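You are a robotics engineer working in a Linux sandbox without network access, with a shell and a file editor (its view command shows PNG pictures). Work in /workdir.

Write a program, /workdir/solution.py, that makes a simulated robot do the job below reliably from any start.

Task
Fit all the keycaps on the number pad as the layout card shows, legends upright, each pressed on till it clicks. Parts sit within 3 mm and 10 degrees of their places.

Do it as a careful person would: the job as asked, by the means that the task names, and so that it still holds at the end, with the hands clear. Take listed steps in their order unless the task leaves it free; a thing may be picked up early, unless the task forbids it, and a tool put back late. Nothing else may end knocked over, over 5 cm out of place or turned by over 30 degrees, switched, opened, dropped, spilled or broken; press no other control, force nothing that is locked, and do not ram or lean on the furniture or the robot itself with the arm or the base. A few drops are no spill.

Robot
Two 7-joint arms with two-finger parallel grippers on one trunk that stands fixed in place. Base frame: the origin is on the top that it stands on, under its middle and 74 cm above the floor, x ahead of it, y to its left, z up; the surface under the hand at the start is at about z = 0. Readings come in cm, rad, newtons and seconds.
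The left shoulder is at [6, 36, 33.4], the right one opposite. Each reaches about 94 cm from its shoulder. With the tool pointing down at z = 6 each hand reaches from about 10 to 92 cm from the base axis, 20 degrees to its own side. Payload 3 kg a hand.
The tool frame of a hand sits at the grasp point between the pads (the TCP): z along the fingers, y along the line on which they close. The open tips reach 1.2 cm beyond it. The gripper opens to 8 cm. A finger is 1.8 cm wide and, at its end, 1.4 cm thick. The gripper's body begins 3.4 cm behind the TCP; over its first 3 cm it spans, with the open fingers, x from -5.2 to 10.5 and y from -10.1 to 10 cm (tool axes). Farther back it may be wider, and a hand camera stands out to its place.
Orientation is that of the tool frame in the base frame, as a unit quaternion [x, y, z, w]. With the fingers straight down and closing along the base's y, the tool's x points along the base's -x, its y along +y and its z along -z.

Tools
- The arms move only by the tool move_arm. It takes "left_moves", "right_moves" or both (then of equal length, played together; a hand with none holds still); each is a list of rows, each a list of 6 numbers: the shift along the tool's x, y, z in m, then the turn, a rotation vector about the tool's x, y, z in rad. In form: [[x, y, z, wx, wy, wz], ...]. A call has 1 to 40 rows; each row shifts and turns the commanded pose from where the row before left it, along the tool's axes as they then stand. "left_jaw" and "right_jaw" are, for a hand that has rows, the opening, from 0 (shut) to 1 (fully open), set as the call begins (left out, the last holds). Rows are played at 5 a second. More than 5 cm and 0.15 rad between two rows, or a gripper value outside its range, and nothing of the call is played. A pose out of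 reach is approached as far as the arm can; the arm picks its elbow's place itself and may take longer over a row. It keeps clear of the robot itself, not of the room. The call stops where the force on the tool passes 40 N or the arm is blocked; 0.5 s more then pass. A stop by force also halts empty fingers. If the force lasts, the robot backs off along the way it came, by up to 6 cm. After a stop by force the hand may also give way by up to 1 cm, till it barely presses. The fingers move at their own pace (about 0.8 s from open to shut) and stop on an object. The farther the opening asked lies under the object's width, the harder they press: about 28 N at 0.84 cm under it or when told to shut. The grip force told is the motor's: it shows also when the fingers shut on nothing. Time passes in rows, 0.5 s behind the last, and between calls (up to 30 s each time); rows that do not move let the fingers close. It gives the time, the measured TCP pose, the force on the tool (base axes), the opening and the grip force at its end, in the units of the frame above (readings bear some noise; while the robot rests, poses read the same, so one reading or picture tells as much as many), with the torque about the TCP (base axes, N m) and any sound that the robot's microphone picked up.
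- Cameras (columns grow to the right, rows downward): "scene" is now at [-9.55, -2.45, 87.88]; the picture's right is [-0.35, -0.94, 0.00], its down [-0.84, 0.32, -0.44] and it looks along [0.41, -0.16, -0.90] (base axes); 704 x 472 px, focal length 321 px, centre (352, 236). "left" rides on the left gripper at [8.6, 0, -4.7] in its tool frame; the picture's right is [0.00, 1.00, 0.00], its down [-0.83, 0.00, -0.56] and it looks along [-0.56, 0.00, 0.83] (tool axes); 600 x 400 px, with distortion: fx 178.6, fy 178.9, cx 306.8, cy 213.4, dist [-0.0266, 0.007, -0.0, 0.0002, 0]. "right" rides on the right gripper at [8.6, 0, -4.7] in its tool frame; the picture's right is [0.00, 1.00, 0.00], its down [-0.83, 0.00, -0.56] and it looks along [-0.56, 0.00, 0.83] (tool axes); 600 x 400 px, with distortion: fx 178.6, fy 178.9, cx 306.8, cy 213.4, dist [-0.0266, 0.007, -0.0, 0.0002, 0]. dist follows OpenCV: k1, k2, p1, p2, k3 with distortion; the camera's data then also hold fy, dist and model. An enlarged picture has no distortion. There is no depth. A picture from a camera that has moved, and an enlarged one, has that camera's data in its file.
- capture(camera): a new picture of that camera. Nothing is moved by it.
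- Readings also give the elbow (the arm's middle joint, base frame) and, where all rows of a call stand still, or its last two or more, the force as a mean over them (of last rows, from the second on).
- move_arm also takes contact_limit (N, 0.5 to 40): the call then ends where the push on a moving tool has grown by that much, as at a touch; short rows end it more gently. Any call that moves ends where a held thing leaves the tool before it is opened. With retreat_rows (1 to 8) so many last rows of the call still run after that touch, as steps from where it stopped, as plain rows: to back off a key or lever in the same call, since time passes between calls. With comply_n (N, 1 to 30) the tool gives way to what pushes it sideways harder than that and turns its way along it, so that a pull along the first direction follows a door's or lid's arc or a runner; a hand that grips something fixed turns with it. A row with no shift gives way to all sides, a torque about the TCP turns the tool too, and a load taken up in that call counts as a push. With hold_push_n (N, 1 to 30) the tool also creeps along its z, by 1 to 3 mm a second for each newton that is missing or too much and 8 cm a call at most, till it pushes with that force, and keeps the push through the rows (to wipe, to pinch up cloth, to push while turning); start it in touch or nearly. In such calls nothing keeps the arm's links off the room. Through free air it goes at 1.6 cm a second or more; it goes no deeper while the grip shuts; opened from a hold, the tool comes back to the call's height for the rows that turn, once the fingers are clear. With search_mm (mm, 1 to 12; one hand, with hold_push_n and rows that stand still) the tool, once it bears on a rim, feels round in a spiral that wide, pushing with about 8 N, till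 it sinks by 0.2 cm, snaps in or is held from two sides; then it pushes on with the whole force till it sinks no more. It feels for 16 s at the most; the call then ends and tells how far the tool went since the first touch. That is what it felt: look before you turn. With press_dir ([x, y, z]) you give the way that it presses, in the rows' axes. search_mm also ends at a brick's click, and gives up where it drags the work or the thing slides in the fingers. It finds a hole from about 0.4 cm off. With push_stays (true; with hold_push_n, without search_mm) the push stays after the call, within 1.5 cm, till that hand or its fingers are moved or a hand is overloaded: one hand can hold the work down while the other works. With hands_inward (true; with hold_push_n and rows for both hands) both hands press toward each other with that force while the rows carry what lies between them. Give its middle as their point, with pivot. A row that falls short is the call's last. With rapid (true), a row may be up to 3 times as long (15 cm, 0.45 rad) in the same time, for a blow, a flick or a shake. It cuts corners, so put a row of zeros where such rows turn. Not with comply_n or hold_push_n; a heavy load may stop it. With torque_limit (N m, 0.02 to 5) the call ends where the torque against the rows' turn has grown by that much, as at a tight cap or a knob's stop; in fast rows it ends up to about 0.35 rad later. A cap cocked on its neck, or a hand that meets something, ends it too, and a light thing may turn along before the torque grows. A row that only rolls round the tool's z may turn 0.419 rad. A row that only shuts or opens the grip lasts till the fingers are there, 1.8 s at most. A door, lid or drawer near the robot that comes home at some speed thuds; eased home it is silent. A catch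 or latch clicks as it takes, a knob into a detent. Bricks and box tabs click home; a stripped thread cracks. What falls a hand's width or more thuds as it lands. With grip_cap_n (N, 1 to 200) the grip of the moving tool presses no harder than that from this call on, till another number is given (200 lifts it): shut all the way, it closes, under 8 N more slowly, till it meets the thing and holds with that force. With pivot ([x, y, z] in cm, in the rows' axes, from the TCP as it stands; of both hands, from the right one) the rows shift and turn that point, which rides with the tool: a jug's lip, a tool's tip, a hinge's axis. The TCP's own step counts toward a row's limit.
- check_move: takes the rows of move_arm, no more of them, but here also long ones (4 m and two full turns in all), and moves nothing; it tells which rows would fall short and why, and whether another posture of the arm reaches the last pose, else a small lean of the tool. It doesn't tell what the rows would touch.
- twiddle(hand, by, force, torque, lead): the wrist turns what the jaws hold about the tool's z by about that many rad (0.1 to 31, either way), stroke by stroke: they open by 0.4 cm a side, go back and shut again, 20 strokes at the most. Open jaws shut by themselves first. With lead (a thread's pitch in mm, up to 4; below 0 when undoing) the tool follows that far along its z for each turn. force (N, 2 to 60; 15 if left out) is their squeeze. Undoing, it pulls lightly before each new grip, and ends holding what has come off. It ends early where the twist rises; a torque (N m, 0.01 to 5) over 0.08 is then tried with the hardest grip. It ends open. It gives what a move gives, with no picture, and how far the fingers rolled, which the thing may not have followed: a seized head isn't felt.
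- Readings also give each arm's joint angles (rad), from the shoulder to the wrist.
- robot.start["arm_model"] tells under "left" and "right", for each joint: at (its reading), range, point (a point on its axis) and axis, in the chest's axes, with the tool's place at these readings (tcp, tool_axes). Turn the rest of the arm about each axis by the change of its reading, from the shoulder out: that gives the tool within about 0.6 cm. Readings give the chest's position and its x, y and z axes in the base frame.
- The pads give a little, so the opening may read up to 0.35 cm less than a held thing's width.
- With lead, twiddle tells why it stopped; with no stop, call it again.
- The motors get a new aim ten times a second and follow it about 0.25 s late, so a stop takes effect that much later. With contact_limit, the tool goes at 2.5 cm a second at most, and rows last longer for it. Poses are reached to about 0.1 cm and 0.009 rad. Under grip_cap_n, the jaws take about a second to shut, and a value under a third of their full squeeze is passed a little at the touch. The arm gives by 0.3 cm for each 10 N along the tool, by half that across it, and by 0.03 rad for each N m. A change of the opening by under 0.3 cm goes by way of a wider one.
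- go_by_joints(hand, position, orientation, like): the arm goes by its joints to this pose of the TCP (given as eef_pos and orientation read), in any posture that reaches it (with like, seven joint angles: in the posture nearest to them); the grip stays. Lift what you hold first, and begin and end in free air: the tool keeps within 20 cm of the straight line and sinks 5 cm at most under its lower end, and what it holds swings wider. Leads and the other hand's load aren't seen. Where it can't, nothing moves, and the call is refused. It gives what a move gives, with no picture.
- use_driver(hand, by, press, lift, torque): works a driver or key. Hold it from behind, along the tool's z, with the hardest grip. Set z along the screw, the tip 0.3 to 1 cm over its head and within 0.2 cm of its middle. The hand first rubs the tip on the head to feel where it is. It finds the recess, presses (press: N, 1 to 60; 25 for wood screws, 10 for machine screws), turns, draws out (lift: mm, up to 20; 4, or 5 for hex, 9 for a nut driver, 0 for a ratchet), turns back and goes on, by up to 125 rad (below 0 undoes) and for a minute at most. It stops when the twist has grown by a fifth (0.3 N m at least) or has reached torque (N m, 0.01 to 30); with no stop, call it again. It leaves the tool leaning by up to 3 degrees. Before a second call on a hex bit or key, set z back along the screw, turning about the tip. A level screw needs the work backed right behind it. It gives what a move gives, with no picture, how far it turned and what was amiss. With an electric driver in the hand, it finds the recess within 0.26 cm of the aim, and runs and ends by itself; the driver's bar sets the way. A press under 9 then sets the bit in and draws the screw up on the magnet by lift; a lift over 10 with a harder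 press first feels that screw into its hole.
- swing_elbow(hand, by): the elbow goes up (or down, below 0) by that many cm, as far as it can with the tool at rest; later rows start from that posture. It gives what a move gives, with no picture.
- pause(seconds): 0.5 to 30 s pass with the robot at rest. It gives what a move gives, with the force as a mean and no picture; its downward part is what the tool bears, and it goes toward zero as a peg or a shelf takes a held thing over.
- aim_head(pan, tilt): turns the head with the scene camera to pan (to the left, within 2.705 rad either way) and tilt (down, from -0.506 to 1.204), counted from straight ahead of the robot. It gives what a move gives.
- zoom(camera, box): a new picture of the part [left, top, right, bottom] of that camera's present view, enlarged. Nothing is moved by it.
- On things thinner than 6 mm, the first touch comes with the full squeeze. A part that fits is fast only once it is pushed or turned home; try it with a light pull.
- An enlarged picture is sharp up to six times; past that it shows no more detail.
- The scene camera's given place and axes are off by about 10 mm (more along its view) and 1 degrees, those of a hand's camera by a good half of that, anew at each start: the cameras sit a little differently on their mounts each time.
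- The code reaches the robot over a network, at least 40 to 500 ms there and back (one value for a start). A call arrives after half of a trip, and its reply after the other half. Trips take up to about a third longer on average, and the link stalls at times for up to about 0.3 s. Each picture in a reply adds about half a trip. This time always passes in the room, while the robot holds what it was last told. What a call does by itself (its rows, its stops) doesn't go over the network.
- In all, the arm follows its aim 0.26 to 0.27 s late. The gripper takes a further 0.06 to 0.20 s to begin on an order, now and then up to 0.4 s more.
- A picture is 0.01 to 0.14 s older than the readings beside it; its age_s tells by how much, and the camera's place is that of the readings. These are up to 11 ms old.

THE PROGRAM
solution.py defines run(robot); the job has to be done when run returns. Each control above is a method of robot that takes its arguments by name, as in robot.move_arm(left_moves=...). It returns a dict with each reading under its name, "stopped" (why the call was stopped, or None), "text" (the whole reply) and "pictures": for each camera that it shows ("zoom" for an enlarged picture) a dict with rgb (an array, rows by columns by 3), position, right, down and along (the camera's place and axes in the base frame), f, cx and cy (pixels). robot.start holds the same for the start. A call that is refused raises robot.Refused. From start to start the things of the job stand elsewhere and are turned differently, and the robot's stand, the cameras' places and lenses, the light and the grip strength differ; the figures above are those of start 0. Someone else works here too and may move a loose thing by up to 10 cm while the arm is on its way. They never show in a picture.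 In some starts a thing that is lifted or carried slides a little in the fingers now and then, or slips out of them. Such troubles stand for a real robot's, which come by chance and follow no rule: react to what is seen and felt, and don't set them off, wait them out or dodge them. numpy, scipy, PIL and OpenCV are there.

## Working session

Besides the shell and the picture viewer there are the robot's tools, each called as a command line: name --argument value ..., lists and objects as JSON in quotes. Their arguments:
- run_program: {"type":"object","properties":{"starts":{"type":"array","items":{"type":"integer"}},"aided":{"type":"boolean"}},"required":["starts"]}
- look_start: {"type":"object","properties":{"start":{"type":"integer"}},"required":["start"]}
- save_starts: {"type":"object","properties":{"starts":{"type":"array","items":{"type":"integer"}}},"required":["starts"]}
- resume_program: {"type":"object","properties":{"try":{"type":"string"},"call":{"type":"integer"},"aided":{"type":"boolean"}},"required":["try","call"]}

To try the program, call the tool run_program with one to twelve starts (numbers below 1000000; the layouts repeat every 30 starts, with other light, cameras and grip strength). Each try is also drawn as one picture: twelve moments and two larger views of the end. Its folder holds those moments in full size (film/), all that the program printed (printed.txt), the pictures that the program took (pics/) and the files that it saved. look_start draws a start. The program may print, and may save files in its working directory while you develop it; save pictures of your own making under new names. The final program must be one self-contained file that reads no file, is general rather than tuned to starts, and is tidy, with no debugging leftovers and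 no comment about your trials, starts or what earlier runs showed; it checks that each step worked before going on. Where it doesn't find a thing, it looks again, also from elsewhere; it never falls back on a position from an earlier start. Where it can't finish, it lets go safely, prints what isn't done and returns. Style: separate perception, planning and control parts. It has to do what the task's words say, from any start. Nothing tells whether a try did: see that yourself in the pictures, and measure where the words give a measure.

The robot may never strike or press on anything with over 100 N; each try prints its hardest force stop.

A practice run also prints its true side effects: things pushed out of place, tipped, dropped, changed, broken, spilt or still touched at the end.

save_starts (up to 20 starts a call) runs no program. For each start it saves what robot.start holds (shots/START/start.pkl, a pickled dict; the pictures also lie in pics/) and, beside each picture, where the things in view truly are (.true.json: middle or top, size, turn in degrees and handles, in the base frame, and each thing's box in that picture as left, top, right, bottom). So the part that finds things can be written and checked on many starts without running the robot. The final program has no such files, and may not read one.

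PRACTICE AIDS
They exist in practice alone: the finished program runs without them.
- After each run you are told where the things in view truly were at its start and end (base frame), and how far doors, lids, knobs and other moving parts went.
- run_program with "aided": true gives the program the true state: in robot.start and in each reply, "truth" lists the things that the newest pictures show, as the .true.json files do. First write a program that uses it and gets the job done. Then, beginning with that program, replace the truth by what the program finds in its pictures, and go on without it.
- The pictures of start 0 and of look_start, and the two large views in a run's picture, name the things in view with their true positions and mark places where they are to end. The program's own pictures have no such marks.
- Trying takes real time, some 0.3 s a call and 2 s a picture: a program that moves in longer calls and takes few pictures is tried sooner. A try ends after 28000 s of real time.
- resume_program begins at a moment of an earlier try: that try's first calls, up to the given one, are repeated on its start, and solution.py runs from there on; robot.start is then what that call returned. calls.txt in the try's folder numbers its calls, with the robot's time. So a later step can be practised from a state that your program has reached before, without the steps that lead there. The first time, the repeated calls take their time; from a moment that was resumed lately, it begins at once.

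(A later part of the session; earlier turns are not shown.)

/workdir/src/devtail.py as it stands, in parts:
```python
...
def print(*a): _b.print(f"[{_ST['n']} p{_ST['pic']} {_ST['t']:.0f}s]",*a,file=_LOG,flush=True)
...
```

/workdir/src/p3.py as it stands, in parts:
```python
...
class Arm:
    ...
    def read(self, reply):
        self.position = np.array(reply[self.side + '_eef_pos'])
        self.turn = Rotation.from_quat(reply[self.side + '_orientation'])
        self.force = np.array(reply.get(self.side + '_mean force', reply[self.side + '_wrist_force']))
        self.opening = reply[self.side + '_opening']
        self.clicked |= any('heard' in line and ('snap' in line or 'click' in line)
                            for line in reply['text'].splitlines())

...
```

View /workdir/pics/m.png

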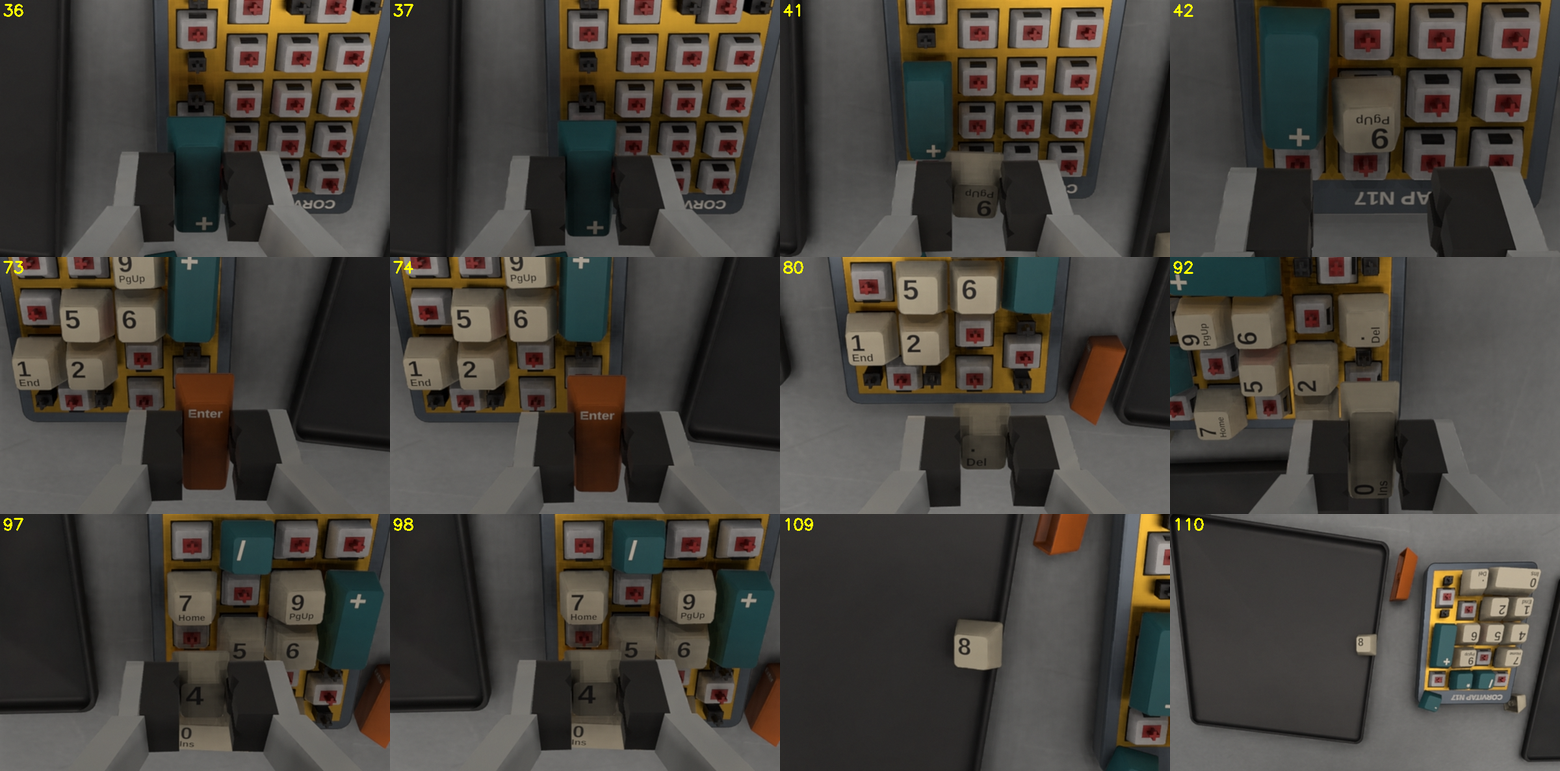

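```bash
cd /workdir; grep -n "press\|lies" runs/021_start5/log.txt | sed -n 14,26p | cut -c1-120; cat > rp.py <<'E'
import sys,re
run=sys.argv[1]; T=open(f'/workdir/runs/{run}/replies.txt').read().split('--- ')[1:]
want=set()
for a in sys.argv[2:]:
    lo,_,hi=a.partition('-'); want|=set(range(int(lo),int(hi or lo)+1))
for t in T:
    n=int(t.split()[0])
    if n in want:
        L=t.splitlines(); side='left' if 'left' in L[0] else 'right'
        if 'check_move' in L[0] or len(sys.argv)>90: print(L[0],' '.join(L[1:])[:330])
        else: print(L[0][:90],' '.join(re.sub(side+'_','',l) for l in L[1:] if (l.startswith(side) and any(w in l for w in('pos','force:','opening','joint')) and 'gripper' not in l) or 'heard' in l or 'short' in l)[:330])
E
python3 rp.py 021_start5 322-326 594-597; echo; python3 rp.py 021_start1 285-288 700-709;  python3 rp.py 021_start5 147-149 444-446 519-521 733-740
```

```text
43:[286 p65 372s]   lies 10 2.4 0.95 [0. 0. 0.]
44:[289 p65 378s]   press 0.25 [39.28  5.49  3.35] [ 0.18 -0.35  1.16] False
45:[290 p65 380s]   press 0.65 [39.29  5.52  3.06] [-1.21 -1.74  5.28] True
46:[293 p66 383s]   lies 10 2.24 0.96 [0.03 0.03 0.  ]
50:[320 p70 417s]   lies 7 2.4 0.96 [-0.03  0.03  0.  ]
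51:[324 p70 424s]   press 0.25 [37.35  5.63  3.27] [ 0.1  -0.07  0.76] False
53:[325 p70 426s]   press 0.65 [37.37  5.67  3.09] [-0.2  0.2  1.7] True
54:[328 p71 429s]   lies 7 2.24 0.96 [-0.03  0.03  0.  ]
67:[401 p85 525s]   lies 12 2.4 0.82 [-0.06  0.06  0.  ]
68:[405 p85 532s]   press 0.25 [33.86  9.66  3.22] [-0.07  0.21  0.54] False
69:[406 p85 534s]   press 0.65 [33.84  9.72  3.03] [-0.23 -0.77  3.27] True
70:[409 p86 536s]   lies 12 2.24 0.87 [-0.09  0.03  0.  ]
74:[436 p90 574s]   lies 0 2.4 0.93 [0.   0.03 0.  ]
322 move_arm {'right_moves': 3} eef_pos: [37.93, 5.7, 5.52] wrist_force: [0.4, -0.1, 0.2] opening: 0.0 joint angles: [0.532, 0.478, 0.346, 2.288, -1.03, 0.422, -1.306] right joints allow a turn about the tool's z of: [4.887, -2.443]
323 move_arm {'right_moves': 1} eef_pos: [37.93, 5.59, 5.53] wrist_force: [-0.8, 0.1, 0.2] opening: 0.0 joint angles: [0.531, 0.476, 0.344, 2.292, -1.031, 0.419, -1.304] right joints allow a turn about the tool's z of: [4.887, -2.443]
324 move_arm {'right_moves': 7} eef_pos: [37.91, 5.6, 4.66] wrist_force: [-0.4, 0.3, 0.8] mean force: [0.1, -0.07, 0.76] opening: 0.0 joint angles: [0.543, 0.499, 0.328, 2.279, -1.058, 0.412, -1.279] right joints allow a turn about the tool's z of: [4.887, -2.443]
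325 move_arm {'right_moves': 5} eef_pos: [37.93, 5.64, 4.48] wrist_force: [-0.2, 0.2, 1.7] opening: 0.0 joint angles: [0.546, 0.504, 0.325, 2.278, -1.065, 0.408, -1.276] right joints allow a turn about the tool's z of: [4.887, -2.443] heard: snap
326 move_arm {'right_moves': 5} eef_pos: [37.99, 5.61, 5.54] wrist_force: [0.2, -1.3, 0.6] opening: 0.0 joint angles: [0.529, 0.476, 0.346, 2.29, -1.031, 0.419, -1.306] right joints allow a turn about the tool's z of: [4.887, -2.443]
594 move_arm {'left_moves': 1} eef_pos: [33.99, 7.65, 4.9] wrist_force: [1.0, 0.5, 0.8] opening: 1.39 joint angles: [1.279, 0.333, -0.595, 2.677, -1.114, -0.028, -1.351] left joints allow a turn about the tool's z of: [2.443, -5.411]
595 move_arm {'left_moves': 1} eef_pos: [34.09, 7.75, 4.91] wrist_force: [-0.2, 0.5, 0.2] opening: 1.39 joint angles: [1.278, 0.333, -0.597, 2.677, -1.115, -0.03, -1.353] left joints allow a turn about the tool's z of: [2.443, -5.411]
596 move_arm {'left_moves': 1} eef_pos: [34.09, 7.75, 4.91] wrist_force: [-1.3, 0.1, 0.0] opening: 1.39 joint angles: [1.278, 0.333, -0.597, 2.677, -1.115, -0.03, -1.353] left joints allow a turn about the tool's z of: [2.443, -5.411]
597 move_arm {'left_moves': 7} eef_pos: [33.96, 7.65, 4.7] wrist_force: [-2.0, -1.7, 5.3] mean force: [-1.72, -2.24, 6.33] opening: 1.4 joint angles: [1.302, 0.349, -0.62, 2.67, -1.134, -0.049, -1.328] left joints allow a turn about the tool's z of: [2.443, -5.411]

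285 check_move {'right_moves': 8} right hand would fall short: row 2, 3, 4, 5 (row 2: the arm would meet the other arm; short by 5.3 cm and 0.017 rad; another posture of the arm reaches the last pose)
286 check_move {'right_moves': 8} right hand would fall short: row 2, 3, 4, 5 (row 2: the arm would meet the other arm; short by 5.3 cm and 0.017 rad; another posture of the arm reaches the last pose)
287 check_move {'right_moves': 10} right hand would fall short: row 4, 5, 6, 7 (row 4: the arm would meet the other arm; short by 5.1 cm and 0.0 rad; another posture of the arm reaches the last pose)
288 check_move {'right_moves': 10} right hand would fall short: row 4, 5, 6, 7 (row 4: the arm would meet the other arm; short by 7.3 cm and 0.0 rad; another posture of the arm reaches the last pose)
700 check_move {'left_moves': 4} left hand would fall short: row 3, 4 (row 3: the arm is stretched; short by 1.8 cm and 0.017 rad; another posture of the arm reaches the last pose)
701 check_move {'left_moves': 5} left hand would fall short: row 4, 5 (row 4: the arm is stretched; short by 1.8 cm and 0.0 rad; another posture of the arm reaches the last pose)
702 check_move {'left_moves': 5} left hand would fall short: row 3, 4, 5 (row 3: the arm is stretched; short by 2.6 cm and 0.035 rad; another posture of the arm reaches the last pose)
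703 check_move {'left_moves': 7} left hand would fall short: row 5, 6 (row 5: the arm is stretched; short by 7.9 cm and 0.0 rad; another posture of the arm reaches the last pose)
704 check_move {'left_moves': 7} left hand would fall short: row 4, 5, 6, 7 (row 4: the arm is stretched; short by 7.4 cm and 0.087 rad; another posture of the arm reaches the last pose)
705 check_move {'left_moves': 3} left hand would fall short: row 2, 3 (row 2: the arm is stretched; short by 1.8 cm and 0.017 rad; another posture of the arm reaches the last pose)
706 check_move {'left_moves': 3} every row is in reach
707 move_arm {'left_moves': 15} eef_pos: [28.48, -29.4, 26.56] wrist_force: [0.7, -0.2, -0.2] opening: 2.21 joint angles: [1.042, 0.572, 0.176, 1.424, 0.161, 1.253, 1.136] left hand out of reach, approached as far as the arm can: row 12 (row 12: the arm would meet the other arm; short by 1.9 cm and 0.0 rad) left joints allow a turn about the tool's z of: [0.87
708 move_arm {'left_moves': 4} eef_pos: [28.47, -29.39, 26.58] wrist_force: [0.5, 1.4, 0.8] opening: 2.21 joint angles: [1.042, 0.571, 0.176, 1.426, 0.159, 1.253, 1.136] left hand out of reach, approached as far as the arm can: row 1 (row 1: the arm would meet the other arm; short by 3.2 cm and 0.0 rad) left joints allow a turn about the tool's z of: [0.873, 
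709 move_arm {'left_moves': 4} eef_pos: [28.47, -29.39, 26.57] wrist_force: [0.1, -0.1, 0.7] opening: 2.21 joint angles: [1.042, 0.572, 0.176, 1.426, 0.159, 1.253, 1.136] left hand out of reach, approached as far as the arm can: row 1 (row 1: the arm would meet the other arm; short by 3.1 cm and 0.0 rad) left joints allow a turn about the tool's z of: [0.873,
147 check_move {'right_moves': 10} right hand would fall short: row 2, 3, 4, 5, 6, 7 (row 2: the arm would meet the other arm; short by 12.0 cm and 0.314 rad; another posture of the arm reaches the last pose)
148 check_move {'right_moves': 11} right hand would fall short: row 3, 4, 5, 6, 7, 8 (row 3: the arm would meet the other arm; short by 10.4 cm and 0.367 rad; another posture of the arm reaches the last pose)
149 check_move {'right_moves': 12} right hand would fall short: row 4, 5, 6, 7, 8 (row 4: the arm would meet the other arm; short by 8.5 cm and 0.0 rad; another posture of the arm reaches the last pose)
444 check_move {'right_moves': 5} right hand would fall short: row 3, 4, 5 (row 3: the arm would meet the other arm; short by 4.2 cm and 0.087 rad; no clear posture reaches the last pose from here)
445 check_move {'right_moves': 5} right hand would fall short: row 3, 4, 5 (row 3: the arm would meet the other arm; short by 4.2 cm and 0.087 rad; no clear posture reaches the last pose from here)
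446 check_move {'right_moves': 6} right hand would fall short: row 4, 5, 6 (row 4: the arm would meet the other arm; short by 4.3 cm and 0.0 rad; no clear posture reaches the last pose from here)
519 check_move {'left_moves': 11} left hand would fall short: row 3, 4, 5, 6, 7 (row 3: the arm would meet the other arm; short by 3.1 cm and 0.122 rad; another posture of the arm reaches the last pose)
520 check_move {'left_moves': 12} left hand would fall short: row 4, 5, 6, 7, 8 (row 4: the arm would meet the other arm; short by 4.3 cm and 0.0 rad; another posture of the arm reaches the last pose)
521 check_move {'left_moves': 12} left hand would fall short: row 4, 5, 6, 7, 8 (row 4: the arm would meet the other arm; short by 6.7 cm and 0.0 rad; another posture of the arm reaches the last pose)
733 check_move {'left_moves': 7} left hand would fall short: row 4, 5, 6, 7 (row 4: the arm is stretched; short by 7.3 cm and 0.087 rad; another posture of the arm reaches the last pose)
734 check_move {'left_moves': 3} left hand would fall short: row 2, 3 (row 2: the arm is stretched; short by 1.8 cm and 0.017 rad; another posture of the arm reaches the last pose)
735 check_move {'left_moves': 3} left hand would fall short: row 3 (row 3: the arm would meet the other arm; short by 9.5 cm and 0.0 rad; another posture of the arm reaches the last pose)
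736 check_move {'left_moves': 4} left hand would fall short: row 4 (row 4: the arm would meet the other arm; short by 9.5 cm and 0.0 rad; another posture of the arm reaches the last pose)
737 check_move {'left_moves': 5} every row is in reach
738 move_arm {'left_moves': 23} eef_pos: [28.71, -29.87, 27.07] wrist_force: [0.4, 0.2, -0.1] opening: 2.4 joint angles: [1.016, 0.588, 0.211, 1.391, 0.141, 1.269, 1.148] left hand out of reach, approached as far as the arm can: row 20 (row 20: the arm would meet the other arm; short by 1.9 cm and 0.0 rad) left joints allow a turn about the tool's z of: [0.873
739 move_arm {'left_moves': 4} eef_pos: [28.71, -29.86, 27.08] wrist_force: [0.0, 0.1, 0.3] opening: 2.4 joint angles: [1.016, 0.588, 0.211, 1.393, 0.141, 1.267, 1.148] left hand out of reach, approached as far as the arm can: row 1 (row 1: the arm would meet the other arm; short by 3.1 cm and 0.0 rad) left joints allow a turn about the tool's z of: [0.873, 0
740 move_arm {'left_moves': 4} eef_pos: [28.71, -29.86, 27.08] wrist_force: [0.2, -0.9, 0.4] opening: 2.4 joint angles: [1.016, 0.588, 0.211, 1.393, 0.141, 1.267, 1.148] left hand out of reach, approached as far as the arm can: row 1 (row 1: the arm would meet the other arm; short by 3.3 cm and 0.0 rad) left joints allow a turn about the tool's z of: [0.873, 
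```

```bash
cd /workdir; ls; ls src; wc -l src/*; cat build.sh; cat src/p0.py
```

```text
__pycache__
an1.py
an2.py
build.sh
cal.pkl
dat.py
dev.py
geo1.py
geo2.py
lay.py
lib0.py
lib1.py
mont.py
ob.pkl
pics
pv.py
rp.py
runs
shots
sight.pkl
solution.py
src
start0
v1.py
v10.py
v11.py
v12.py
v13.py
v2.py
v3.py
v4.py
v5.py
v6.py
v7.py
v8.py
v9.py
x1.npy
devtail.py
p0.py
p1.py
p1b.py
p2.py
p3.py
   40 src/devtail.py
   33 src/p0.py
  320 src/p1.py
  157 src/p1b.py
  225 src/p2.py
  515 src/p3.py
 1290 total
cd /workdir; cat src/p0.py src/p1.py src/p1b.py src/p2.py src/p3.py > solution.py
[ "$1" = dev ] && cat src/devtail.py >> solution.py
python3 -m py_compile solution.py && wc -l solution.py
"""Fit the keycaps on the number pad as the layout card shows.

Lengths are in cm and angles in degrees, in the robot's base frame, unless a name says otherwise.
"""
from dataclasses import dataclass, replace

import cv2
import numpy as np
from scipy.optimize import least_squares, linear_sum_assignment
from scipy.spatial.transform import Rotation

# ======================================================================================
# The parts
# ======================================================================================

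KEY_PITCH = 1.905
# Each key's first column and row, width and height on the pad's grid of 4 by 5.
GRID = ([(c, r, 1, 1) for r in range(4) for c in range(3)]
        + [(3, 0, 1, 1), (3, 1, 1, 2), (3, 3, 1, 2), (0, 4, 2, 1), (2, 4, 1, 1)])
# Each key's middle in the pad's frame: x to the right, y toward the name.
KEY_XY = KEY_PITCH * np.array([(c + w / 2 - 2, 2.5 - r - h / 2) for c, r, w, h in GRID])
KEYS = range(len(GRID))
CAP_BASE, CAP_TOP, CAP_HEIGHT = 1.8, 1.33, 1.14
TRAY_FLOOR = 0.4


def spin(yaw):
    return Rotation.from_euler('z', yaw, degrees=True)


def wrap(angle, period=360):
    return (angle + period / 2) % period - period / 2
```

```bash
cd /workdir; cat src/p1.py
```

```text
# ======================================================================================
# Perception
# ======================================================================================

class View:
    """A picture with its pinhole camera; `error` corrects the camera's stated mounting."""

    def __init__(self, picture, error=None):
        self.picture = picture
        self.rgb = np.asarray(picture['rgb'])[..., :3]
        self.centre = np.array([picture['cx'], picture['cy']], float)
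        self.correct(np.zeros(7) if error is None else error)
        self.grey = cv2.GaussianBlur(self.rgb.mean(2).astype(np.float32), (0, 0), 0.7)
        self._tints = None

    def correct(self, error):
        """error: shift and turn (rad) in the camera's axes, then the focal length's share."""
        axes = np.array([self.picture[k] for k in ('right', 'down', 'along')], float).T
        self.position = np.array(self.picture['position']) + axes @ error[:3]
        self.axes = axes @ Rotation.from_rotvec(error[3:6]).as_matrix()
        self.f = self.picture['f'] * (1 + error[6])
        return self

    def project(self, points):
        local = (np.asarray(points) - self.position) @ self.axes
        return local[..., :2] / np.maximum(local[..., 2:], 0.1) * self.f + self.centre

    def locate(self, pixels, z):
        """Where the pixels' rays meet the level z."""
        flat = (np.asarray(pixels, float) - self.centre) / self.f
        rays = np.concatenate([flat, np.ones_like(flat[..., :1])], -1) @ self.axes.T
        return self.position + rays * (z - self.position[2]) / np.minimum(rays[..., 2:], -0.02)

    def scale(self, point):
        """Pixels to the cm at a point."""
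        return self.f / np.linalg.norm(point - self.position)

    def shows(self, points, border=2):
        pixels = self.project(points)
        return np.all((pixels > border) & (pixels < np.array(self.rgb.shape[1::-1]) - border), -1)

    def sample(self, image, points):
        pixels = self.project(points).astype(np.float32)
        return cv2.remap(image, pixels[..., 0], pixels[..., 1], cv2.INTER_LINEAR)

    @property
    def tints(self):
        """Redness, blueness and brightness as logarithms, against the work top's grey."""
        if self._tints is None:
            log = np.log(cv2.GaussianBlur(self.rgb.astype(np.float32), (0, 0), 1.0) + 5)
            tints = np.dstack([log[..., 0] - log[..., 1], log[..., 2] - log[..., 1], log.mean(2)])
            rows, columns = np.mgrid[:tints.shape[0]:6, :tints.shape[1]:6]
            ground = self.locate(np.dstack([columns, rows]), 0)
            on_top = (abs(ground[..., 0] - 25) < 21) & (abs(ground[..., 1]) < 42)
            grey = tints[::6, ::6][on_top] if on_top.sum() > 200 else tints.reshape(-1, 3)
            self._tints = tints - np.median(grey, 0).astype(np.float32)
        return self._tints

    def colours(self):
        """Masks of the three colours that the caps come in."""
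        red, blue = self.tints[..., 0], self.tints[..., 1]
        return {'teal': red < -0.25,
                'orange': (red > 0.35) & (blue < -0.15),
                'cream': (red - blue > 0.11) & (red < 0.25) & (red > -0.05) & (blue > -0.5)}


def blobs(mask, least=8):
    """The outlines of a mask's patches."""
    outlines = cv2.findContours(mask.astype(np.uint8), cv2.RETR_CCOMP, cv2.CHAIN_APPROX_NONE)
    if not outlines[0]:
        return []
    return [o[:, 0] for o, link in zip(outlines[0], outlines[1][0])
            if link[3] < 0 and cv2.contourArea(o) >= least]


def middle(outline):
    moments = cv2.moments(cv2.convexHull(outline.astype(np.float32)))
    return np.array([moments['m10'], moments['m01']]) / max(moments['m00'], 1e-9)


def area(view, outline, z):
    """An outline's area in square cm, if it lies at the level z."""
    return cv2.contourArea(view.locate(cv2.convexHull(outline)[:, 0], z)[:, :2].astype(np.float32))


def opened(mask, size):
    return cv2.morphologyEx(mask.astype(np.uint8), cv2.MORPH_OPEN, np.ones((size, size), np.uint8))


def closed(mask, size):
    return cv2.morphologyEx(mask.astype(np.uint8), cv2.MORPH_CLOSE, np.ones((size, size), np.uint8))


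# ---- the layout card -----------------------------------------------------------------

TILE_SCALE = 1.24  # a cm of a cap's top, measured on the card's tiles at the pad's own size
FACE_CELL = 0.03
LEGIBLE = 0.7


@dataclass
class Legend:
    colour: str
    face: np.ndarray


def face_grid(key, margin):
    """Points on the printed part of a cap's top (a long cap's first square), as a picture."""
    reach = np.arange(-19 - margin, 20 + margin) * FACE_CELL
    x, y = np.meshgrid(reach, -reach)
    extra = cap_size(key)
    return np.dstack([x - extra[0] / 2, y + extra[1] / 2, np.full_like(x, CAP_HEIGHT)])


def find_chart(view):
    """The picture box round the card's chart of keys: the largest teal patch with orange."""
    colours = view.colours()
    best = None
    for outline in blobs(closed(colours['teal'] | colours['orange'], 5), 150):
        x, y, w, h = cv2.boundingRect(outline)
        teal, orange = (colours[c][y:y + h, x:x + w].sum() for c in ('teal', 'orange'))
        if 0.15 * teal < orange < 0.5 * teal and 0.8 < h / w < 1.7 and (best is None or teal > best[0]):
            best = teal, (x - 0.1 * w, y - 0.1 * h, x + 1.1 * w, y + 1.1 * h)


def read_chart(view):
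    """The look of every key, from a view that the chart fills; None if it can't be read."""
    box = find_chart(view)
    if box is None:
        return None
    light = view.tints[..., 2]
    inside = light > cv2.medianBlur(light, 5) - 0.04
    tiles = [(cv2.contourArea(cv2.convexHull(o)), middle(o), colour)
             for colour, mask in view.colours().items() for o in blobs(opened(mask & inside, 3), 300)]
    size = (box[2] - box[0]) * (box[3] - box[1]) / 36
    tiles = [t for t in tiles if 0.4 * size < t[0] < 2.8 * size
             and box[0] < t[1][0] < box[2] and box[1] < t[1][1] < box[3]]
    if len(tiles) < len(GRID):
        return None
    seen = np.array([t[1] for t in tiles])
    guess = (KEY_XY - KEY_XY.mean(0)) / KEY_XY.std(0) * [1, -1] * seen.std(0) + seen.mean(0)
    for _ in range(4):
        order = linear_sum_assignment(np.linalg.norm(guess[:, None] - seen, axis=2) ** 2)[1]
        warp = cv2.findHomography(KEY_XY, seen[order])[0]
        guess = cv2.perspectiveTransform(KEY_XY[None], warp)[0]
    if np.abs(guess - seen[order]).max() > 0.08 * np.sqrt(size):
        return None
    legends = []
    for key in KEYS:
        face = face_grid(key, 0)[..., :2]
        corner = cap_size(key) / 2 * [-1, 1]
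        pixels = cv2.perspectiveTransform(KEY_XY[key] + corner + TILE_SCALE * (face - corner), warp)
        pixels = pixels.astype(np.float32)
        legends.append(Legend(tiles[order[key]][2], cv2.remap(view.grey, pixels, None, cv2.INTER_LINEAR)))
    return legends


# ---- keycaps -------------------------------------------------------------------------

def cap_size(key):
    """A cap's extra length along its x and y, over that of a square one."""
    return KEY_PITCH * (np.array(GRID[key][2:]) - 1.0)


def rounded_square(side, extra, radius, z):
    angles = np.radians([q + a for q in (0, 90, 180, 270) for a in (1, 30, 60, 89)])
    arc = np.c_[np.cos(angles), np.sin(angles)]
    return np.c_[np.sign(arc) * ((side + extra) / 2 - radius) + radius * arc, np.full(len(arc), z)]


def cap_shape(extra):
    """Points whose hull is a cap, about the middle of its base."""
    return np.vstack([rounded_square(CAP_BASE, extra, 0.11, 0), rounded_square(CAP_TOP, extra, 0.2, CAP_HEIGHT)])


def outside(pixels, corners):
    """How far the pixels lie outside the corners' hull."""
    hull = corners[cv2.convexHull(corners.astype(np.float32), returnPoints=False)[:, 0]]
    edges = np.roll(hull, -1, 0) - hull
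    normals = np.c_[edges[:, 1], -edges[:, 0]] / (np.linalg.norm(edges, axis=1)[:, None] + 1e-9)
    return (pixels @ normals.T - (hull * normals).sum(1)).max(1)


def trace(view, outline):
    """A patch's outline anew, halfway between its own colour and that round it."""
    x, y, w, h = cv2.boundingRect(outline)
    pad = max(6, min(w, h) // 4)
    x0, y0 = max(x - pad, 0), max(y - pad, 0)
    tints = view.tints[y0:y + h + pad, x0:x + w + pad]
    patch = cv2.fillConvexPoly(np.zeros(tints.shape[:2], np.uint8), cv2.convexHull(outline - [x0, y0]), 1)
    near = cv2.dilate(patch, np.ones((pad, pad), np.uint8))
    if near.all():
        return outline
    own, ground = np.median(tints[patch > 0], 0), np.median(tints[near == 0], 0)
    way = (own - ground)[:2]
    share = (tints[..., :2] - ground[:2]) @ way / (way @ way + 1e-6)
    core = cv2.erode(patch, np.ones((pad, pad), np.uint8))
    found = blobs(opened(((share > 0.5) & (near > 0) & (tints[..., 2] > own[2] - 0.9)) | (core > 0), 3))
    return max(found, key=cv2.contourArea) + [x0, y0] if found else outline


def fit_outlines(sightings, place, start):
    """The numbers with which the points place(numbers) fill the outlines, and the misfit in cm."""
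    outlines = [o[::max(1, len(o) // 80)].astype(float) for _, o in sightings]
    scales = [view.scale(place(start).mean(0)) for view, _ in sightings]

    def misfit(change):
        points, bleed = place(start + change[1:]), change[0]
        return np.concatenate([outside(outline, view.project(points)) / scale - bleed
                               for (view, _), outline, scale in zip(sightings, outlines, scales)] + [[2 * bleed]])

    fit = least_squares(misfit, np.zeros(len(start) + 1), loss='cauchy', f_scale=0.04, x_scale='jac',
                        max_nfev=30, ftol=1e-4)
    return start + fit.x[1:], np.percentile(np.abs(fit.fun), 70)


@dataclass
class Cap:
    """A cap's pose (the middle of its base, and its turn) and the outline that it was seen by."""
    key: int
    position: np.ndarray
    turn: Rotation
    sighting: tuple = None

    @property
    def yaw(self):
        x = self.turn.apply([1, 0, 0])
        return np.degrees(np.arctan2(x[1], x[0]))

    def place(self, points):
        points = np.asarray(points, float)
        return self.turn.apply(points.reshape(-1, 3)).reshape(points.shape) + self.position


def read_legend(view, cap, legend, margin=4):
    """How well the cap's top bears the legend (up to 1), and where that puts the cap."""
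    face = view.sample(view.grey, cap.place(face_grid(cap.key, margin)))
    scores = cv2.matchTemplate(face, legend.face, cv2.TM_CCOEFF_NORMED)
    row, column = np.unravel_index(scores.argmax(), scores.shape)
    return scores.max(), cap.place(np.array([column - margin, margin - row, 0]) * FACE_CELL)


def cap_outlines(view, colour):
    """Outlines of the patches of that colour that are as large as a cap."""
    scale = view.scale(view.locate(np.array(view.rgb.shape[1::-1]) / 2, 0.6))
    coloured = view.colours()[colour]
    mask = closed(opened(coloured, 2), max(3, int(0.3 * scale)))
    for patch in blobs(mask):
        if cv2.contourArea(patch) < 14 * scale ** 2:
            cv2.fillPoly(mask, [patch], 1)
    outlines = []
    for patch in blobs(opened(mask, max(3, int(0.3 * scale))), 0.4 * scale ** 2):
        if 1.2 < area(view, patch, 0.6) < 14 and view.shows(view.locate(patch, 0.6), 3).all():
            if coloured[cv2.fillPoly(np.zeros_like(mask), [patch], 1) > 0].mean() > 0.6:
                outlines.append(trace(view, patch))
    return outlines


def fit_cap(sightings, cap, free_level=False):
    """The cap, shifted and turned about the vertical till it fills the outlines; and the misfit."""
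    shape = cap_shape(cap_size(cap.key))

    def moved(change):
        return replace(cap, position=cap.position + np.r_[change[:2], change[3] if free_level else 0],
                       turn=spin(change[2]) * cap.turn, sighting=sightings[-1])

    change, misfit = fit_outlines(sightings, lambda c: moved(c).place(shape), np.zeros(3 + free_level))
    return moved(change), misfit


def fit_upright(view, outline, key):
    """An upright cap of that key's size in an outline; which way its legend faces is left open."""
    level = TRAY_FLOOR / 2
    centre, sides, angle = cv2.minAreaRect(view.locate(outline, level + 0.45)[:, :2].astype(np.float32))
    extra = cap_size(key)
    if (sides[0] > sides[1]) != (extra[0] > extra[1]):
        angle += 90
    return min((fit_cap([(view, outline)], Cap(key, np.r_[centre, level], spin(angle + off)))
                for off in ((0,) if extra.any() else (0, 45))), key=lambda fit: fit[1])


def best_reading(view, cap, key, legends):
    """A fitted cap taken for that key: its score, and its pose with the legend's way up."""
    same = np.array_equal(cap_size(key), cap_size(cap.key))
    quarters = range(4) if not cap_size(key).any() else (0, 2) if same else (1, 3)
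    trials = [replace(cap, key=key, turn=spin(cap.yaw + 90 * q)) for q in quarters]
    return max(((read_legend(view, trial, legends[key])[0], trial) for trial in trials), key=lambda r: r[0])


def find_caps(views, legends, keys):
    """The upright caps of those keys that the views show, by key."""
    spots = []
    for view in views:
        for colour in {legends[key].colour for key in keys}:
            for outline in cap_outlines(view, colour):
                long = area(view, outline, 0.6) > 6.2
                alike = [k for k in KEYS if legends[k].colour == colour and cap_size(k).any() == long]
                cap, misfit = fit_upright(view, outline, alike[0]) if alike else (None, np.inf)
                if misfit < 0.12:
                    readings = {k: best_reading(view, cap, k, legends) for k in alike}
                    spots.append((max(score for score, _ in readings.values()), cap.position, readings))
    distinct = []
    for spot in sorted(spots, key=lambda spot: -spot[0]):
        if spot[0] > LEGIBLE and all(np.linalg.norm(spot[1] - other[1]) > 1.2 for other in distinct):
            distinct.append(spot)
    scores = np.array([[spot[2].get(k, [0])[0] for k in KEYS] for spot in distinct]).reshape(-1, len(KEYS))
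    return {key: distinct[i][2][key][1] for i, key in zip(*linear_sum_assignment(-scores))
            if key in keys and scores[i, key] > max(LEGIBLE, distinct[i][0] - 0.04)}


def measure_cap(far, near):
    """A cap's exact pose from two sightings: both tell what it stands on, the near one where."""
    cap, _ = fit_cap([far.sighting, near.sighting], near, free_level=True)
    floor = min((0, TRAY_FLOOR), key=lambda level: abs(level - cap.position[2]))
    if abs(floor - cap.position[2]) < 0.35:
        cap = replace(cap, position=np.r_[cap.position[:2], floor])
    return fit_cap([near.sighting], cap)
```

```bash
cd /workdir; cat src/p1b.py
```

```text
# ---- the number pad ------------------------------------------------------------------

STEM_LEVEL = 2.35
SEATED_LEVEL, RESTING_LEVEL = 2.24, 2.4  # a cap's base: clicked home, and loose on its stem
SEATED_TOP = SEATED_LEVEL + CAP_HEIGHT


@dataclass
class Pad:
    x: float
    y: float
    yaw: float

    def place(self, local, z):
        local = np.asarray(local, float)
        return spin(self.yaw).apply(np.insert(local, 2, z, -1)) + [self.x, self.y, 0]

    def cap(self, key, level=SEATED_LEVEL):
        return Cap(key, self.place(KEY_XY[key], level), spin(self.yaw))


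def stem_mask(view):
    return (view.tints[..., 0] > 0.4) & (view.tints[..., 1] > -0.22)


def find_pad(views, covers, region):
    """The pad's rough pose in an area (x0, x1, y0, y1); covers: the colours of the caps on it."""
    cell = 0.2
    xs, ys = np.arange(region[0] - 6, region[1] + 6, cell), np.arange(region[2] - 6, region[3] + 6, cell)
    ground = np.dstack([*np.meshgrid(xs, ys, indexing='ij'), np.zeros((len(xs), len(ys)))])
    maps = {}
    for view in views:
        for colour, mask in dict(view.colours(), stem=stem_mask(view)).items():
            level = STEM_LEVEL if colour == 'stem' else SEATED_TOP
            seen = view.sample(mask.astype(np.float32), ground + [0, 0, level])
            maps[colour] = np.maximum(maps.get(colour, 0), seen)
    for colour in maps:
        maps[colour] = cv2.GaussianBlur(maps[colour], (0, 0), 1.2 if colour == 'stem' else 2.5)
    maps['stem'] = np.minimum(2.2 * maps['stem'], 1.2)
    edge = int(6 / cell)
    best = 0, None
    for yaw in range(-180, 180, 3):
        shifts = np.round(Pad(0, 0, yaw).place(KEY_XY, 0)[:, :2] / cell).astype(int) + edge
        score = sum(maps[covers.get(key, 'stem')][i:len(xs) - 2 * edge + i, j:len(ys) - 2 * edge + j]
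                    for key, (i, j) in enumerate(shifts))
        i, j = np.unravel_index(score.argmax(), score.shape)
        if score[i, j] > best[0]:
            best = score[i, j], Pad(xs[i + edge], ys[j + edge], yaw)
    return best[1] if best[0] > 10.5 else None


def see_stems(view, pad, keys, reach=0.7):
    """The pixels of those keys' bare stems that lie near where the pad would have them."""
    scale = view.scale(pad.place([0, 0], STEM_LEVEL))
    found = [o for o in blobs(closed(stem_mask(view), max(1, int(0.12 * scale))))
             if 0.22 < area(view, o, STEM_LEVEL) < 0.8]
    if not found:
        return {}
    pixels = np.array([middle(o) for o in found])
    places = view.locate(pixels, STEM_LEVEL)
    seen = {}
    for key in keys:
        gaps = np.linalg.norm(places - pad.place(KEY_XY[key], STEM_LEVEL), axis=1)
        if gaps.min() < reach:
            seen[key] = pixels[gaps.argmin()]
    return seen


def track_pad(view, pad, seated, legends, in_the_way):
    """The pad's exact pose from its stems and seated caps, with the keys seen; None if it has gone.

    in_the_way: points whose hull hides a part of the picture.
    """
    screen = view.project(in_the_way)

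    def in_sight(key):
        point = pad.place(KEY_XY[key], SEATED_TOP if key in seated else STEM_LEVEL)
        ray, scale = view.position - point, view.scale(point)
        return (view.shows(point, 0.8 * scale) and outside(view.project(point[None]), screen)[0] > 0.4 * scale
                and np.hypot(*ray[:2]) < 0.9 * ray[2])

    expected = [key for key in KEYS if in_sight(key)]
    stems = see_stems(view, pad, [key for key in expected if key not in seated])
    marks = {key: (view.locate(pixel, STEM_LEVEL), 1.0) for key, pixel in stems.items()}
    for key in set(expected) & set(seated):
        score, position = read_legend(view, pad.cap(key), legends[key], margin=16)
        if score > LEGIBLE:
            marks[key] = position, 0.3
    if not marks or len(marks) < 0.65 * len(expected):
        return None, []

    def misfit(change):
        trial = Pad(*(change + [pad.x, pad.y, pad.yaw]))
        gaps = [weight * (place - trial.place(KEY_XY[key], 0))[:2] for key, (place, weight) in marks.items()]
        return np.r_[np.ravel(gaps), 0.02 * change]

    change = least_squares(misfit, np.zeros(3), loss='soft_l1', f_scale=0.03).x
    return Pad(*(change + [pad.x, pad.y, pad.yaw])), list(marks)


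def calibrate(sightings, pad, level=STEM_LEVEL):
    """A hand camera's mounting error and the pad's pose, from stems seen from several sides."""
    spread = np.array([1.0] * 3 + [0.02] * 3 + [0.0002])

    def misfit(numbers):
        trial = Pad(*(numbers[7:10] + [pad.x, pad.y, pad.yaw]))
        gaps = [view.correct(numbers[:7]).locate(list(stems.values()), level)
                - trial.place(KEY_XY[list(stems)], level) for view, stems in sightings]
        return np.r_[np.vstack(gaps)[:, :2].ravel(), 0.02 * numbers[:7] / spread]

    fit = least_squares(misfit, np.zeros(10), loss='soft_l1', f_scale=0.03, x_scale='jac')
    return fit.x[:7], Pad(*(fit.x[7:] + [pad.x, pad.y, pad.yaw])), np.median(np.abs(misfit(fit.x)))


# ---- standing cards ------------------------------------------------------------------

def find_tents(view):
    """The ends of the front foot of every folded card that stands behind the work."""
    tints = view.tints
    warmth = tints[..., 0] - tints[..., 1]
    paper = (warmth + 0.35 * tints[..., 2] > 0.11) | (abs(warmth) > 0.08)
    rows, columns = np.mgrid[:paper.shape[0], :paper.shape[1]]
    ground = view.locate(np.dstack([columns, rows]), 0)
    behind = (abs(ground[..., 0] - 55) < 13) & (ground[..., 1] > -42) & (ground[..., 1] < 75)
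    feet = []
    for outline in blobs(opened(closed(paper & behind, 4), 4), 500):
        hull = cv2.convexHull(view.locate(outline, 0)[:, :2].astype(np.float32))
        corners = cv2.approxPolyDP(hull, 1.0, True)[:, 0]
        edges = [(a, b) for a, b in zip(corners, np.roll(corners, -1, 0))
                 if abs(a[1] - b[1]) > max(10, 1.5 * abs(a[0] - b[0]))]
        if edges:
            foot = min(edges, key=lambda edge: edge[0][0] + edge[1][0])
            feet.append(np.array(sorted(foot, key=lambda end: end[1]), float))
    return feet


class SceneMap:
    """Turns places that the scene camera gives into true ones, learnt from the hands' cameras."""

    def __init__(self):
        self.seen, self.true = [], []
        self.terms = np.zeros((3, 2))

    @staticmethod
    def basis(points):
        return np.insert((np.asarray(points)[..., :2] - [28, 0]) / 100, 2, 1, -1)

    def __call__(self, points):
        return np.asarray(points)[..., :2] + self.basis(points) @ self.terms

    def learn(self, seen, true):
        self.seen.append(seen[:2])
        self.true.append(true[:2])
        basis = self.basis(self.seen)
        self.terms = np.linalg.solve(basis.T @ basis + 0.006 * np.eye(3),
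                                     basis.T @ (np.array(self.true) - self.seen))
```

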